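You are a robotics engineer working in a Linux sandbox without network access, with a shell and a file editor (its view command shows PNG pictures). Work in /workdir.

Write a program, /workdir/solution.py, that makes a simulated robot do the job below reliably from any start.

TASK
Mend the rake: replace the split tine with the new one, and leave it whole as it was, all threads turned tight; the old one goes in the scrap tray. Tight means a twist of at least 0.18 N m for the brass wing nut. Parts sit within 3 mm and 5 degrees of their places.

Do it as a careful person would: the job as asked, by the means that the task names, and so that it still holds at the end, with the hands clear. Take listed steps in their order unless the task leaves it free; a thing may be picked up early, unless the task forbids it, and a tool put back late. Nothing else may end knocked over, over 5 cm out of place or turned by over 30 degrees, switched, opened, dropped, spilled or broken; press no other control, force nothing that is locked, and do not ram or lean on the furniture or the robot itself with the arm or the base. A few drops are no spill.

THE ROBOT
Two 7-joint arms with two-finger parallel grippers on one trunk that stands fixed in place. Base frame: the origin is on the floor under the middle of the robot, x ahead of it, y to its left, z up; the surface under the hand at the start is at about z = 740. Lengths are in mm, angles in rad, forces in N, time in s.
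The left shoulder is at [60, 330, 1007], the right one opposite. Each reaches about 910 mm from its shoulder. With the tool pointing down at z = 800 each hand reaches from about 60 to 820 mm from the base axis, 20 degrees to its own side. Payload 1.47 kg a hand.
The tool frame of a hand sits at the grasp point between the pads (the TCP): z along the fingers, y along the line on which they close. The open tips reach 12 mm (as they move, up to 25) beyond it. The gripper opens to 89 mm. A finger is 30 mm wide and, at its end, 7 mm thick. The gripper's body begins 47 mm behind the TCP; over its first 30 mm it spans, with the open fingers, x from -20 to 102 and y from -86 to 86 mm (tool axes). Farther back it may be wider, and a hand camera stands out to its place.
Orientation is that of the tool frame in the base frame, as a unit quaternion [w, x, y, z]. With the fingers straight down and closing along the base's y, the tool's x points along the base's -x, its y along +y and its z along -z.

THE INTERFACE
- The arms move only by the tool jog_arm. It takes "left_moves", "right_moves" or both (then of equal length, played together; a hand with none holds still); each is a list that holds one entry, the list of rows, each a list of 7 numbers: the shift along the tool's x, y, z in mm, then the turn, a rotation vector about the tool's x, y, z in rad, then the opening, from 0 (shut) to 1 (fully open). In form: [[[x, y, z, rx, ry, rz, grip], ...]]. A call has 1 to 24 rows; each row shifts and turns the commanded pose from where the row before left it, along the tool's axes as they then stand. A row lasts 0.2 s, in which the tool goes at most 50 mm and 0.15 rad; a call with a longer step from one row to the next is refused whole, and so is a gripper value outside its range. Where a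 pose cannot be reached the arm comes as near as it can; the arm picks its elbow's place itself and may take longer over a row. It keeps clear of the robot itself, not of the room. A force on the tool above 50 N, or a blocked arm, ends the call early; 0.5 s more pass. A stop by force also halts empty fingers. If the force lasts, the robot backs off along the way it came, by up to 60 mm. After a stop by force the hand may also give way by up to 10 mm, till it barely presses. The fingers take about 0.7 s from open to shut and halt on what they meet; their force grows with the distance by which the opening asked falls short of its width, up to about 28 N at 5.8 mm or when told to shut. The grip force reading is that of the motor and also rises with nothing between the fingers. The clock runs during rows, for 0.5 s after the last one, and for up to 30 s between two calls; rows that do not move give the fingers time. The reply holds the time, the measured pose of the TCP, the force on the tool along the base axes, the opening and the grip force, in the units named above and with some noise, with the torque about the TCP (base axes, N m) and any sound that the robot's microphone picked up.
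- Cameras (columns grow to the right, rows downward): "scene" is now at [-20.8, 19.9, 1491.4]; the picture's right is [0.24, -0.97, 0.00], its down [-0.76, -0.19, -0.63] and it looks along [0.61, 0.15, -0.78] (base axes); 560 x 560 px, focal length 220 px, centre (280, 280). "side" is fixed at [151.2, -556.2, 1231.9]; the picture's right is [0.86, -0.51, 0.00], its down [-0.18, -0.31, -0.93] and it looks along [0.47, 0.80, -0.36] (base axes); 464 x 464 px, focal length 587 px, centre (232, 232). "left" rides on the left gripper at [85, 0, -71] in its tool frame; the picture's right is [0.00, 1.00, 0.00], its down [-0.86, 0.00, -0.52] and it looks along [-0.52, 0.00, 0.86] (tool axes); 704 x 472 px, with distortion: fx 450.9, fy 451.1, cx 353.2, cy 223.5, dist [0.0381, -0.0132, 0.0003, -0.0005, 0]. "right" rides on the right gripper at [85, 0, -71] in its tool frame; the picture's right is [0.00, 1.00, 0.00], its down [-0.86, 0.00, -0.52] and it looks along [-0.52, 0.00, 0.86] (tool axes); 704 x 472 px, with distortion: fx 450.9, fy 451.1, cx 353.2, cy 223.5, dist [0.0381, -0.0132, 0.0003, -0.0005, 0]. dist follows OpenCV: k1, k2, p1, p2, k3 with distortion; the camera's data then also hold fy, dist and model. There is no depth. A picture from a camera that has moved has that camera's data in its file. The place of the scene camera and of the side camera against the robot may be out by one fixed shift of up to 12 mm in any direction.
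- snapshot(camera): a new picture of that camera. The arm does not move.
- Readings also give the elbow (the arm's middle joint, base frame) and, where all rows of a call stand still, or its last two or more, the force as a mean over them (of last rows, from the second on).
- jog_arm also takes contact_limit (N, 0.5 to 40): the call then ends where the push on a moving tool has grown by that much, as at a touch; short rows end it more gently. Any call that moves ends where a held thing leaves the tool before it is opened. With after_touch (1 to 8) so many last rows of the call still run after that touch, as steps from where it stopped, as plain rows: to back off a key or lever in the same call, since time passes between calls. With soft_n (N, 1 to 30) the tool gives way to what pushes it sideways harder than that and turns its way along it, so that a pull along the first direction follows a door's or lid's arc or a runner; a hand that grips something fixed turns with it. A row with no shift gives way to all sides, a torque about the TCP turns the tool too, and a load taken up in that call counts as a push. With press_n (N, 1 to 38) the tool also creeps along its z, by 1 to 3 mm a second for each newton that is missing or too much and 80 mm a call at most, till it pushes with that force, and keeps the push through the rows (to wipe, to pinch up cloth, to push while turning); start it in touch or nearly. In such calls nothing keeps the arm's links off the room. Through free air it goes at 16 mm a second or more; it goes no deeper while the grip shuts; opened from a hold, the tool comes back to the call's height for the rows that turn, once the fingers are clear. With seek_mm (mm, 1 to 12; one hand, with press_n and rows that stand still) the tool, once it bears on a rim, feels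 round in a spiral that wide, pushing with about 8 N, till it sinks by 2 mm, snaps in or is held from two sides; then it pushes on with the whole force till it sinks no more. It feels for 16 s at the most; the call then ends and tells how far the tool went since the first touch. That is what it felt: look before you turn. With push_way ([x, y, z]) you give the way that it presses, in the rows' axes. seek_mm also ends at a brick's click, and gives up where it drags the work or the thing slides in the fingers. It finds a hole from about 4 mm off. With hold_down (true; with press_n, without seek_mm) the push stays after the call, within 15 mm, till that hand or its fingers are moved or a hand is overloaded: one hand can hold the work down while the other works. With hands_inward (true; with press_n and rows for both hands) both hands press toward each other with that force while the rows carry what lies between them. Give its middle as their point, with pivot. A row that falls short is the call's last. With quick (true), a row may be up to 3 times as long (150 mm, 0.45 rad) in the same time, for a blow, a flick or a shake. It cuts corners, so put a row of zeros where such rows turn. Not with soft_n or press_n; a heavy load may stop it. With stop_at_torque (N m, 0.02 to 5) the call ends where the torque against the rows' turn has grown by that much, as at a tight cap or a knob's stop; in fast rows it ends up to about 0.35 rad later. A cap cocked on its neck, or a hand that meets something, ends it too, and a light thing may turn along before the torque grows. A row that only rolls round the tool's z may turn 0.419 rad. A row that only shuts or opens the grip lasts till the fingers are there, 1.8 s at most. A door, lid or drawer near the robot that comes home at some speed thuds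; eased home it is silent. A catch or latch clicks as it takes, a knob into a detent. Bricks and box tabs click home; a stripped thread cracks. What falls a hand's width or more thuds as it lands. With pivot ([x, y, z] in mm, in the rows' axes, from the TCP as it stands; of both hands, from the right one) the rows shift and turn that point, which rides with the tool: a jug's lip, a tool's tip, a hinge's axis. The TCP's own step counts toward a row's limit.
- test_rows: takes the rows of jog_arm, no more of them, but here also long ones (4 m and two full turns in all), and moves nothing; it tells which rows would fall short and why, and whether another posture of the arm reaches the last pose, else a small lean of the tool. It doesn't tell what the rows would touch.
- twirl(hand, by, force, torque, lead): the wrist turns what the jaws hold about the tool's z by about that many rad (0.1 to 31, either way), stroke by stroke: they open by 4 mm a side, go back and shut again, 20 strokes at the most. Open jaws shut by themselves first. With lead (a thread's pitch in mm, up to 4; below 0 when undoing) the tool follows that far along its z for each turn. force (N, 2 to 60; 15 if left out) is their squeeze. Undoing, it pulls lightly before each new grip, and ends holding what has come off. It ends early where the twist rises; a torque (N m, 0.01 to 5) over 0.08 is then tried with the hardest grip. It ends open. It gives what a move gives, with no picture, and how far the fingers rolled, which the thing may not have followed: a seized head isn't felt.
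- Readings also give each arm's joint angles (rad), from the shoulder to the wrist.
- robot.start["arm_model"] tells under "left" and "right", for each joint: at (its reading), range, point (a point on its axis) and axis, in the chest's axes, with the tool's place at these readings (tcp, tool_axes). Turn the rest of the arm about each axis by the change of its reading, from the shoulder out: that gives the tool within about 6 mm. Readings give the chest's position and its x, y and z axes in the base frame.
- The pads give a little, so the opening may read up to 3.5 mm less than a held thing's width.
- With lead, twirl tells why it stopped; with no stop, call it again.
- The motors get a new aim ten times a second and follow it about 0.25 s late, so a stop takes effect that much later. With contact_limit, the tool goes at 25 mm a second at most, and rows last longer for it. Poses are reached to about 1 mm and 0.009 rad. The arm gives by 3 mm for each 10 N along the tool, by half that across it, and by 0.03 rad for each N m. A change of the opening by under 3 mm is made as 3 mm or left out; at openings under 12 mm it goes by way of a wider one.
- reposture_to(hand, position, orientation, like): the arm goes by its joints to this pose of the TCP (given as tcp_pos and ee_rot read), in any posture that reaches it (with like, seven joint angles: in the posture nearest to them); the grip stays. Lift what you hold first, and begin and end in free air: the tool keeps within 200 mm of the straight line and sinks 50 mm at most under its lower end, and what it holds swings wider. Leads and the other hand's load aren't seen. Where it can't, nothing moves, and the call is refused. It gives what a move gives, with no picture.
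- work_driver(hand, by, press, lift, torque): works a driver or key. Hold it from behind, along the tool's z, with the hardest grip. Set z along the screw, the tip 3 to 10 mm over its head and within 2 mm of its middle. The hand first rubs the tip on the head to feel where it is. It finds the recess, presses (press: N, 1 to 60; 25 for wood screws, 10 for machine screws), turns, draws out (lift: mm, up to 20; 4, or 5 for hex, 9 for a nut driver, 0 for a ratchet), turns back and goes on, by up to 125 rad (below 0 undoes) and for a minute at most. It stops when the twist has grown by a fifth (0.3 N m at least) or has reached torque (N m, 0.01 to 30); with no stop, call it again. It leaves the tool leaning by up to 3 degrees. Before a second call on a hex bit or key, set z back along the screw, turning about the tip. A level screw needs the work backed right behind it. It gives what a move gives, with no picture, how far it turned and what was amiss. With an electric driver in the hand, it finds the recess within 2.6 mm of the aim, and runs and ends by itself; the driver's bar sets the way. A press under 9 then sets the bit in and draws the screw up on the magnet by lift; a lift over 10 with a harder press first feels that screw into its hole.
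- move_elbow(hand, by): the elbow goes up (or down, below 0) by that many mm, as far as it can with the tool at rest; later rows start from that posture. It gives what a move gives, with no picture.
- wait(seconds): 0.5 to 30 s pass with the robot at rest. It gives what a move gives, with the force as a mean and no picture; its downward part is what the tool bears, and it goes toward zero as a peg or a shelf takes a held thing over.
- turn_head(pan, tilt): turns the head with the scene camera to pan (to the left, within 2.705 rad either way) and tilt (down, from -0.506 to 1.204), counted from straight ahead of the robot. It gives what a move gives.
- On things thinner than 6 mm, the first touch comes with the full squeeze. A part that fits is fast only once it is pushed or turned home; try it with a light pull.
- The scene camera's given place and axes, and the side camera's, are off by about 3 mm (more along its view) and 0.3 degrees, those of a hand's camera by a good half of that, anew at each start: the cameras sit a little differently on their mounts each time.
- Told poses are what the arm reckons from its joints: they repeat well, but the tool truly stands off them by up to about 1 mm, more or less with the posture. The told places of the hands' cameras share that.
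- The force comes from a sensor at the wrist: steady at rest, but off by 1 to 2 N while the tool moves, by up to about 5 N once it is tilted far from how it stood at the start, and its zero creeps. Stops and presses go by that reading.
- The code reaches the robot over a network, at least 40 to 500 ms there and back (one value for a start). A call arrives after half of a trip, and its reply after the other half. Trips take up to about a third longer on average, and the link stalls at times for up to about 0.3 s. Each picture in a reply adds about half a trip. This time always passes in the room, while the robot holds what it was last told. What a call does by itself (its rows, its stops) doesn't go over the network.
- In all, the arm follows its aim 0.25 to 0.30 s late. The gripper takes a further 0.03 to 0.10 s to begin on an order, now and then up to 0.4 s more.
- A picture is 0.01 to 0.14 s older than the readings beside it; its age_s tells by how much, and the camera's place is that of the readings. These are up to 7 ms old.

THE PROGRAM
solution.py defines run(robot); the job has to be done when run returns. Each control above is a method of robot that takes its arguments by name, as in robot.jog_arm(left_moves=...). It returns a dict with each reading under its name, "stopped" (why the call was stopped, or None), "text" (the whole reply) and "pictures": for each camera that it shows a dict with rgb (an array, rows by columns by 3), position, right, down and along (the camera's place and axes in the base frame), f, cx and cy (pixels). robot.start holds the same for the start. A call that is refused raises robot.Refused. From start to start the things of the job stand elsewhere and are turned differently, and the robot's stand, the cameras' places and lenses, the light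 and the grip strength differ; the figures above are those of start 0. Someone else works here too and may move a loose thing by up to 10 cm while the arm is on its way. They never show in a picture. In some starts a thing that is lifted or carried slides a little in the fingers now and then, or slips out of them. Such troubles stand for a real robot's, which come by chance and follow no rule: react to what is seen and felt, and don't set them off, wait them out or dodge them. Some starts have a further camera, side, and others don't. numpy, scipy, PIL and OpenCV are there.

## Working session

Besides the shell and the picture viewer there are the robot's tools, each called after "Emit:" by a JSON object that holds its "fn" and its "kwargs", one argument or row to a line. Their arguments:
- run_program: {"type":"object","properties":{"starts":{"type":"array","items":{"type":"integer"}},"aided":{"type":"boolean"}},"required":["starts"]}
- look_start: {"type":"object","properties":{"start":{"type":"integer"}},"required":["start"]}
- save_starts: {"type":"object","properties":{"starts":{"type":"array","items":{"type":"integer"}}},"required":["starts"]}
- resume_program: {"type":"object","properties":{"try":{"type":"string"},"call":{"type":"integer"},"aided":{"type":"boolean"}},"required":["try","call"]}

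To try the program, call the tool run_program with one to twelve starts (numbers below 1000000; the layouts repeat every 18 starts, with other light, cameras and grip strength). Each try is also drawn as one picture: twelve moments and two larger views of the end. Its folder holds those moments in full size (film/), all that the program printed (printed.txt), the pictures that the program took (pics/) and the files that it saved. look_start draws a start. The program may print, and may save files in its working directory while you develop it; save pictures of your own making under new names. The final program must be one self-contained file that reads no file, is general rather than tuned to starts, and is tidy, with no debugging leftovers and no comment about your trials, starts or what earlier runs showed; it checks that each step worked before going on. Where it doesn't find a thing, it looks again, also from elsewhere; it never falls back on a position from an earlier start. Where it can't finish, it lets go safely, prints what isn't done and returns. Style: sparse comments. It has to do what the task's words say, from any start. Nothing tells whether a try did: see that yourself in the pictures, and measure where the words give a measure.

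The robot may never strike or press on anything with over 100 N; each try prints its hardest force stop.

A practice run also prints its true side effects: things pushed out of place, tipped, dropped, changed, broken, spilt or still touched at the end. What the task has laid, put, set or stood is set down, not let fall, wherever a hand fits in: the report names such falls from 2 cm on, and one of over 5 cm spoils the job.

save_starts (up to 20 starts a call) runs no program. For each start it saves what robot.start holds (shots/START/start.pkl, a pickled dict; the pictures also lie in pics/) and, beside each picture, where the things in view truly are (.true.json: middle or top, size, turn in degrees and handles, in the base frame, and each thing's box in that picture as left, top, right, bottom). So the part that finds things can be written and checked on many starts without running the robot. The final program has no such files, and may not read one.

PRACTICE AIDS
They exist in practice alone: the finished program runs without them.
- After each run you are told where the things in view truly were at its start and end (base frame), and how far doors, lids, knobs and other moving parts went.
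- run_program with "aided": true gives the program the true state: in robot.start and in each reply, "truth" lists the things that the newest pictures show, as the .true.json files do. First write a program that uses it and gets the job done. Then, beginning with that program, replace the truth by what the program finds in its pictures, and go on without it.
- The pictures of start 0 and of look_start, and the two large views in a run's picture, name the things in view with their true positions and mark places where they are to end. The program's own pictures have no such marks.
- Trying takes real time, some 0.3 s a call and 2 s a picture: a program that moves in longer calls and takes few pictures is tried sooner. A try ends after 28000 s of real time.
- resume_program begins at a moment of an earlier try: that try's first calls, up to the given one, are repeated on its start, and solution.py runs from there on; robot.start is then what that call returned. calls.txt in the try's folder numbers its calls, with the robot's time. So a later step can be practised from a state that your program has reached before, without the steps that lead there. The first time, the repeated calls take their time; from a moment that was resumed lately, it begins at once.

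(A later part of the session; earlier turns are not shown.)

Emit:
{"fn": "run_program", "kwargs": {
  "starts": [510,511,512,513,514,515,516,517,518,519]
}}

```text
start 510: the program ran to its end; ended at 521 s after 261 calls; force stops 0; side effects: none; picture: runs/032_start510/film.png
truly, at the start (base frame, mm): tine middle [620.0, 114.0, 812.0], turned -90.0 degrees; tine middle [620.0, 86.0, 812.0], turned -90.0 degrees; tine middle [620.0, 58.0, 812.0], turned -90.0 degrees; tine middle [620.0, 30.0, 812.0], turned -90.0 degrees; tine middle [620.0, -220.0, 798.0], turned -90.0 degrees; tine middle [620.0, -26.0, 812.0], turned -90.0 degrees; tine middle [620.0, -54.0, 812.0], turned -90.0 degrees; keeper strip middle [620.0, 30.0, 868.0], turned -90.0 degrees; brass wing nut middle [620.0, 142.0, 884.0], turned -90.0 degrees; brass wing nut middle [620.0, -82.0, 884.0], turned -90.0 degrees; split tine middle [620.0, 2.0, 812.0], turned -90.0 degrees; rake scrap top [717.0, 344.0, 744.0], turned -74.0 degrees; olive rake middle [734.0, 30.0, 853.0], turned -90.0 degrees
truly, at the end (base frame, mm): tine middle [620.0, 115.0, 812.0], turned -90.0 degrees; tine middle [620.0, 87.0, 812.0], turned -90.0 degrees; tine middle [620.0, 59.0, 812.0], turned -90.0 degrees; tine middle [620.0, 31.0, 812.0], turned -90.0 degrees; tine middle [620.0, 3.0, 812.0], turned -90.0 degrees; tine middle [619.0, -25.0, 812.0], turned -90.0 degrees; tine middle [619.0, -53.0, 812.0], turned -90.0 degrees; keeper strip middle [620.0, 31.0, 868.0], turned -90.0 degrees; brass wing nut middle [621.0, 143.0, 884.0], turned 36.0 degrees; brass wing nut middle [619.0, -81.0, 884.0], turned -123.0 degrees; split tine middle [717.0, 348.0, 750.0], turned -150.0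 degrees; rake scrap top [717.0, 344.0, 744.0], turned -74.0 degrees; scrap tray middle [717.0, 344.0, 752.0], turned -74.0 degrees
Setback: a part slipped out of the left hand.
The left nut is tight at 0.46 N m.
The right nut is tight at 0.91 N m.
The rake is mended.

start 511: the program ran to its end; ended at 514 s after 249 calls; force stops 0; side effects: none; picture: runs/032_start511/film.png
truly, at the start (base frame, mm): tine middle [670.0, 64.0, 812.0], turned -90.0 degrees; tine middle [670.0, 36.0, 812.0], turned -90.0 degrees; tine middle [670.0, 8.0, 812.0], turned -90.0 degrees; tine middle [670.0, -20.0, 812.0], turned -90.0 degrees; tine middle [670.0, -270.0, 798.0], turned -90.0 degrees; tine middle [670.0, -76.0, 812.0], turned -90.0 degrees; tine middle [670.0, -104.0, 812.0], turned -90.0 degrees; keeper strip middle [670.0, -20.0, 868.0], turned -90.0 degrees; brass wing nut middle [670.0, 92.0, 884.0], turned -90.0 degrees; brass wing nut middle [670.0, -132.0, 884.0], turned -90.0 degrees; split tine middle [670.0, -48.0, 812.0], turned -90.0 degrees; rake scrap top [702.0, 307.0, 744.0], turned -117.0 degrees
truly, at the end (base frame, mm): tine middle [670.0, 64.0, 812.0], turned -90.0 degrees; tine middle [670.0, 36.0, 812.0], turned -90.0 degrees; tine middle [670.0, 8.0, 812.0], turned -90.0 degrees; tine middle [670.0, -20.0, 812.0], turned -90.0 degrees; tine middle [670.0, -47.0, 812.0], turned -90.0 degrees; tine middle [670.0, -76.0, 812.0], turned -91.0 degrees; tine middle [669.0, -104.0, 812.0], turned -91.0 degrees; keeper strip middle [670.0, -20.0, 868.0], turned -90.0 degrees; brass wing nut middle [671.0, 93.0, 884.0], turned 26.0 degrees; brass wing nut middle [669.0, -131.0, 884.0], turned -125.0 degrees; split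 tine middle [698.0, 304.0, 750.0], turned 129.0 degrees; rake scrap top [702.0, 307.0, 744.0], turned -117.0 degrees; scrap tray middle [702.0, 307.0, 752.0], turned -117.0 degrees
Setback: the keeper is no longer where it was.
The left nut is tight at 0.54 N m.
The right nut is tight at 0.91 N m.
The rake is mended.

start 512: the program ran to its end; ended at 506 s after 242 calls; force stops 0; side effects: none; picture: runs/032_start512/film.png
truly, at the start (base frame, mm): tine middle [620.0, 64.0, 812.0], turned -90.0 degrees; tine middle [620.0, 36.0, 812.0], turned -90.0 degrees; tine middle [620.0, 8.0, 812.0], turned -90.0 degrees; tine middle [620.0, -20.0, 812.0], turned -90.0 degrees; tine middle [620.0, -270.0, 798.0], turned -90.0 degrees; tine middle [620.0, -76.0, 812.0], turned -90.0 degrees; tine middle [620.0, -104.0, 812.0], turned -90.0 degrees; keeper strip middle [620.0, -20.0, 868.0], turned -90.0 degrees; brass wing nut middle [620.0, 92.0, 884.0], turned -90.0 degrees; brass wing nut middle [620.0, -132.0, 884.0], turned -90.0 degrees; split tine middle [620.0, -48.0, 812.0], turned -90.0 degrees; rake scrap top [502.0, 273.0, 744.0], turned -60.0 degrees
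truly, at the end (base frame, mm): tine middle [620.0, 36.0, 812.0], turned -90.0 degrees; tine middle [620.0, 8.0, 812.0], turned -90.0 degrees; tine middle [620.0, -20.0, 812.0], turned -90.0 degrees; tine middle [620.0, -47.0, 812.0], turned -90.0 degrees; tine middle [619.0, -76.0, 812.0], turned -90.0 degrees; tine middle [619.0, -104.0, 812.0], turned -90.0 degrees; keeper strip middle [620.0, -20.0, 868.0], turned -90.0 degrees; brass wing nut middle [621.0, 93.0, 884.0], turned 7.0 degrees; brass wing nut middle [620.0, -131.0, 884.0], turned -91.0 degrees; split tine middle [506.0, 268.0, 750.0], turned -164.0 degrees; rake scrap top [502.0, 273.0, 744.0], turned -60.0 degrees; scrap tray middle [502.0, 273.0, 752.0], turned -60.0 degrees
The left nut is tight at 0.53 N m.
The right nut is tight at 0.85 N m.
The rake is mended.

start 513: the program ran to its end; ended at 513 s after 225 calls; force stops 0; side effects: none; picture: runs/032_start513/film.png
truly, at the start (base frame, mm): tine middle [570.0, 64.0, 812.0], turned -90.0 degrees; tine middle [570.0, 36.0, 812.0], turned -90.0 degrees; tine middle [570.0, 8.0, 812.0], turned -90.0 degrees; tine middle [570.0, -20.0, 812.0], turned -90.0 degrees; tine middle [570.0, -270.0, 798.0], turned -90.0 degrees; tine middle [570.0, -76.0, 812.0], turned -90.0 degrees; tine middle [570.0, -104.0, 812.0], turned -90.0 degrees; keeper strip middle [570.0, -20.0, 868.0], turned -90.0 degrees; brass wing nut middle [570.0, 92.0, 884.0], turned -90.0 degrees; brass wing nut middle [570.0, -132.0, 884.0], turned -90.0 degrees; split tine middle [570.0, -48.0, 812.0], turned -90.0 degrees; rake scrap top [560.0, 291.0, 744.0], turned -60.0 degrees; olive rake middle [684.0, -20.0, 853.0], turned -90.0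 degrees
truly, at the end (base frame, mm): tine middle [570.0, 36.0, 812.0], turned -90.0 degrees; tine middle [570.0, 8.0, 812.0], turned -90.0 degrees; tine middle [570.0, -20.0, 812.0], turned -90.0 degrees; tine middle [569.0, -48.0, 812.0], turned -90.0 degrees; tine middle [570.0, -76.0, 812.0], turned -90.0 degrees; tine middle [570.0, -104.0, 812.0], turned -90.0 degrees; keeper strip middle [570.0, -20.0, 868.0], turned -90.0 degrees; brass wing nut middle [571.0, 92.0, 884.0], turned 29.0 degrees; brass wing nut middle [569.0, -132.0, 884.0], turned -126.0 degrees; split tine middle [564.0, 285.0, 750.0], turned -163.0 degrees; rake scrap top [560.0, 291.0, 744.0], turned -60.0 degrees; scrap tray middle [560.0, 291.0, 752.0], turned -60.0 degrees; olive rake middle [684.0, -20.0, 853.0], turned -90.0 degrees
The left nut is tight at 0.56 N m.
The right nut is tight at 0.93 N m.
The rake is mended.

start 514: the program ran to its end; ended at 728 s after 342 calls; force stops 0; side effects: none; picture: runs/032_start514/film.png
truly, at the start (base frame, mm): tine middle [620.0, 64.0, 812.0], turned -90.0 degrees; tine middle [620.0, 36.0, 812.0], turned -90.0 degrees; tine middle [620.0, 8.0, 812.0], turned -90.0 degrees; tine middle [620.0, -20.0, 812.0], turned -90.0 degrees; tine middle [620.0, -270.0, 798.0], turned -90.0 degrees; tine middle [620.0, -76.0, 812.0], turned -90.0 degrees; tine middle [620.0, -104.0, 812.0], turned -90.0 degrees; keeper strip middle [620.0, -20.0, 868.0], turned -90.0 degrees; brass wing nut middle [620.0, 92.0, 884.0], turned -90.0 degrees; brass wing nut middle [620.0, -132.0, 884.0], turned -90.0 degrees; split tine middle [620.0, -48.0, 812.0], turned -90.0 degrees; rake scrap top [645.0, 274.0, 744.0],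 turned -98.0 degrees; olive rake middle [734.0, -20.0, 853.0], turned -90.0 degrees
truly, at the end (base frame, mm): tine middle [620.0, 36.0, 812.0], turned -90.0 degrees; tine middle [620.0, 8.0, 812.0], turned -90.0 degrees; tine middle [620.0, -20.0, 812.0], turned -90.0 degrees; tine middle [620.0, -47.0, 812.0], turned -91.0 degrees; tine middle [619.0, -76.0, 812.0], turned -91.0 degrees; tine middle [619.0, -103.0, 812.0], turned -90.0 degrees; keeper strip middle [619.0, -20.0, 868.0], turned -90.0 degrees; brass wing nut middle [621.0, 93.0, 884.0], turned -1.0 degrees; brass wing nut middle [619.0, -131.0, 884.0], turned -90.0 degrees; split tine middle [645.0, 270.0, 750.0], turned 158.0 degrees; rake scrap top [645.0, 274.0, 744.0], turned -98.0 degrees; scrap tray middle [645.0, 274.0, 752.0], turned -98.0 degrees
Setback: the right hand missed its grip.
Setback: a part slipped out of the right hand.
The left nut is tight at 0.46 N m.
The right nut is tight at 0.99 N m.
The rake is mended.

start 515: the program ran to its end; ended at 508 s after 231 calls; force stops 0; side effects: none; picture: runs/032_start515/film.png
truly, at the start (base frame, mm): tine middle [570.0, 114.0, 812.0], turned -90.0 degrees; tine middle [570.0, 86.0, 812.0], turned -90.0 degrees; tine middle [570.0, 58.0, 812.0], turned -90.0 degrees; tine middle [570.0, 30.0, 812.0], turned -90.0 degrees; tine middle [570.0, -220.0, 798.0], turned -90.0 degrees; tine middle [570.0, -26.0, 812.0], turned -90.0 degrees; tine middle [570.0, -54.0, 812.0], turned -90.0 degrees; keeper strip middle [570.0, 30.0, 868.0], turned -90.0 degrees; brass wing nut middle [570.0, 142.0, 884.0], turned -90.0 degrees; brass wing nut middle [570.0, -82.0, 884.0], turned -90.0 degrees; split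 tine middle [570.0, 2.0, 812.0], turned -90.0 degrees; rake scrap top [696.0, 357.0, 744.0], turned -129.0 degrees; olive rake middle [684.0, 30.0, 853.0], turned -90.0 degrees
truly, at the end (base frame, mm): tine middle [570.0, 114.0, 812.0], turned -90.0 degrees; tine middle [570.0, 86.0, 812.0], turned -90.0 degrees; tine middle [570.0, 58.0, 812.0], turned -90.0 degrees; tine middle [570.0, 30.0, 812.0], turned -90.0 degrees; tine middle [570.0, 3.0, 812.0], turned -102.0 degrees; tine middle [570.0, -26.0, 812.0], turned -90.0 degrees; tine middle [570.0, -54.0, 812.0], turned -90.0 degrees; keeper strip middle [571.0, 30.0, 868.0], turned -90.0 degrees; brass wing nut middle [571.0, 143.0, 884.0], turned 30.0 degrees; brass wing nut middle [569.0, -81.0, 884.0], turned -125.0 degrees; split tine middle [697.0, 361.0, 750.0], turned 155.0 degrees; rake scrap top [696.0, 357.0, 744.0], turned -129.0 degrees; scrap tray middle [696.0, 357.0, 752.0], turned -129.0 degrees; olive rake middle [684.0, 30.0, 853.0], turned -90.0 degrees
The left nut is tight at 0.58 N m.
The right nut is tight at 0.81 N m.
The rake is mended.

start 516: the program ran to its end; ended at 541 s after 241 calls; force stops 0; side effects: none; picture: runs/032_start516/film.png
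truly, at the start (base frame, mm): tine middle [570.0, -36.0, 812.0], turned -90.0 degrees; tine middle [570.0, -64.0, 812.0], turned -90.0 degrees; tine middle [570.0, -92.0, 812.0], turned -90.0 degrees; tine middle [570.0, -120.0, 812.0], turned -90.0 degrees; tine middle [570.0, -370.0, 798.0], turned -90.0 degrees; tine middle [570.0, -176.0, 812.0], turned -90.0 degrees; tine middle [570.0, -204.0, 812.0], turned -90.0 degrees; keeper strip middle [570.0, -120.0, 868.0], turned -90.0 degrees; brass wing nut middle [570.0, -8.0, 884.0], turned -90.0 degrees; brass wing nut middle [570.0, -232.0, 884.0], turned -90.0 degrees; split tine middle [570.0, -148.0, 812.0], turned -90.0 degrees; rake scrap top [601.0, 206.0, 744.0], turned -66.0 degrees; olive rake middle [684.0, -120.0, 853.0], turned -90.0 degrees; scrap tray middle [601.0, 206.0, 752.0], turned -66.0 degrees
truly, at the end (base frame, mm): tine middle [570.0, -36.0, 812.0], turned -90.0 degrees; tine middle [570.0, -64.0, 812.0], turned -90.0 degrees; tine middle [570.0, -92.0, 812.0], turned -90.0 degrees; tine middle [570.0, -120.0, 812.0], turned -90.0 degrees; tine middle [570.0, -148.0, 812.0], turned -90.0 degrees; tine middle [569.0, -175.0, 812.0], turned -90.0 degrees; tine middle [569.0, -204.0, 812.0], turned -90.0 degrees; keeper strip middle [570.0, -120.0, 868.0], turned -90.0 degrees; brass wing nut middle [571.0, -8.0, 884.0], turned -149.0 degrees; brass wing nut middle [569.0, -232.0, 884.0], turned -125.0 degrees; split tine middle [600.0, 208.0, 750.0], turned 5.0 degrees; rake scrap top [601.0, 206.0, 744.0], turned -66.0 degrees; olive rake middle [684.0, -120.0, 853.0], turned -90.0 degrees; scrap tray middle [601.0, 206.0, 752.0], turned -66.0 degrees
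The left nut is tight at 0.57 N m.
The right nut is tight at 0.81 N m.
The rake is mended.

start 517: the program ran to its end; ended at 503 s after 230 calls; force stops 0; side effects: none; picture: runs/032_start517/film.png
truly, at the start (base frame, mm): tine middle [620.0, 64.0, 812.0], turned -90.0 degrees; tine middle [620.0, 36.0, 812.0], turned -90.0 degrees; tine middle [620.0, 8.0, 812.0], turned -90.0 degrees; tine middle [620.0, -20.0, 812.0], turned -90.0 degrees; tine middle [620.0, -270.0, 798.0], turned -90.0 degrees; tine middle [620.0, -76.0, 812.0], turned -90.0 degrees; tine middle [620.0, -104.0, 812.0], turned -90.0 degrees; keeper strip middle [620.0, -20.0, 868.0], turned -90.0 degrees; brass wing nut middle [620.0, 92.0, 884.0], turned -90.0 degrees; brass wing nut middle [620.0, -132.0, 884.0], turned -90.0 degrees; split tine middle [620.0, -48.0, 812.0], turned -90.0 degrees; rake scrap top [606.0, 299.0, 744.0], turned -70.0 degrees; olive rake middle [734.0, -20.0, 853.0], turned -90.0 degrees; scrap tray middle [606.0, 299.0, 752.0], turned -70.0 degrees
truly, at the end (base frame, mm): tine middle [620.0, 65.0, 812.0], turned -90.0 degrees; tine middle [620.0, 37.0, 812.0], turned -90.0 degrees; tine middle [620.0, 9.0, 812.0], turned -90.0 degrees; tine middle [620.0, -19.0, 812.0], turned -90.0 degrees; tine middle [620.0, -48.0, 812.0], turned -91.0 degrees; tine middle [619.0, -75.0, 812.0], turned -91.0 degrees; tine middle [620.0, -103.0, 812.0], turned -91.0 degrees; keeper strip middle [620.0, -19.0, 868.0], turned -90.0 degrees; brass wing nut middle [621.0, 93.0, 884.0], turned 24.0 degrees; brass wing nut middle [620.0, -131.0, 884.0], turned -126.0 degrees; split tine middle [607.0, 296.0, 750.0], turned -174.0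 degrees; rake scrap top [606.0, 299.0, 744.0], turned -70.0 degrees; scrap tray middle [606.0, 299.0, 752.0], turned -70.0 degrees
The left nut is tight at 0.50 N m.
The right nut is tight at 0.72 N m.
The rake is mended.

start 518: the program ran to its end; ended at 484 s after 224 calls; force stops 0; side effects: none; picture: runs/032_start518/film.png
truly, at the start (base frame, mm): tine middle [620.0, 14.0, 812.0], turned -90.0 degrees; tine middle [620.0, -14.0, 812.0], turned -90.0 degrees; tine middle [620.0, -42.0, 812.0], turned -90.0 degrees; tine middle [620.0, -70.0, 812.0], turned -90.0 degrees; tine middle [620.0, -320.0, 798.0], turned -90.0 degrees; tine middle [620.0, -126.0, 812.0], turned -90.0 degrees; tine middle [620.0, -154.0, 812.0], turned -90.0 degrees; keeper strip middle [620.0, -70.0, 868.0], turned -90.0 degrees; brass wing nut middle [620.0, 42.0, 884.0], turned -90.0 degrees; brass wing nut middle [620.0, -182.0, 884.0], turned -90.0 degrees; split tine middle [620.0, -98.0, 812.0], turned -90.0 degrees; rake scrap top [712.0, 137.0, 744.0], turned -65.0 degrees; olive rake middle [734.0, -70.0, 853.0], turned -90.0 degrees
truly, at the end (base frame, mm): tine middle [621.0, 14.0, 812.0], turned -90.0 degrees; tine middle [621.0, -14.0, 812.0], turned -91.0 degrees; tine middle [620.0, -42.0, 812.0], turned -91.0 degrees; tine middle [620.0, -70.0, 812.0], turned -91.0 degrees; tine middle [620.0, -98.0, 812.0], turned -91.0 degrees; tine middle [619.0, -126.0, 812.0], turned -90.0 degrees; tine middle [620.0, -154.0, 812.0], turned -90.0 degrees; keeper strip middle [620.0, -71.0, 868.0], turned -90.0 degrees; brass wing nut middle [621.0, 42.0, 884.0], turned 33.0 degrees; brass wing nut middle [620.0, -182.0, 884.0],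 turned -127.0 degrees; split tine middle [712.0, 136.0, 750.0], turned -169.0 degrees; rake scrap top [712.0, 137.0, 744.0], turned -65.0 degrees; olive rake middle [734.0, -70.0, 853.0], turned -90.0 degrees
The left nut is tight at 0.51 N m.
The right nut is tight at 0.60 N m.
The rake is mended.

start 519: the program ran to its end; ended at 487 s after 227 calls; force stops 0; side effects: none; picture: runs/032_start519/film.png
truly, at the start (base frame, mm): tine middle [570.0, 114.0, 812.0], turned -90.0 degrees; tine middle [570.0, 86.0, 812.0], turned -90.0 degrees; tine middle [570.0, 58.0, 812.0], turned -90.0 degrees; tine middle [570.0, 30.0, 812.0], turned -90.0 degrees; tine middle [570.0, -220.0, 798.0], turned -90.0 degrees; tine middle [570.0, -26.0, 812.0], turned -90.0 degrees; tine middle [570.0, -54.0, 812.0], turned -90.0 degrees; keeper strip middle [570.0, 30.0, 868.0], turned -90.0 degrees; brass wing nut middle [570.0, 142.0, 884.0], turned -90.0 degrees; brass wing nut middle [570.0, -82.0, 884.0], turned -90.0 degrees; split tine middle [570.0, 2.0, 812.0], turned -90.0 degrees; rake scrap top [477.0, 339.0, 744.0], turned -118.0 degrees; olive rake middle [684.0, 30.0, 853.0], turned -90.0 degrees
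truly, at the end (base frame, mm): tine middle [570.0, 87.0, 812.0], turned -90.0 degrees; tine middle [570.0, 59.0, 812.0], turned -90.0 degrees; tine middle [570.0, 31.0, 812.0], turned -90.0 degrees; tine middle [569.0, 2.0, 812.0], turned -91.0 degrees; tine middle [569.0, -25.0, 812.0], turned -90.0 degrees; tine middle [569.0, -53.0, 812.0], turned -90.0 degrees; keeper strip middle [570.0, 32.0, 868.0], turned -90.0 degrees; brass wing nut middle [571.0, 143.0, 884.0], turned 29.0 degrees; brass wing nut middle [569.0, -81.0, 884.0], turned -123.0 degrees; split tine middle [474.0, 336.0, 750.0], turned 101.0 degrees; rake scrap top [477.0, 339.0, 744.0], turned -118.0 degrees; scrap tray middle [477.0, 339.0, 752.0], turned -118.0 degrees; olive rake middle [684.0, 30.0, 853.0], turned -90.0 degrees
The left nut is tight at 0.47 N m.
The right nut is tight at 0.90 N m.
The rake is mended.
```

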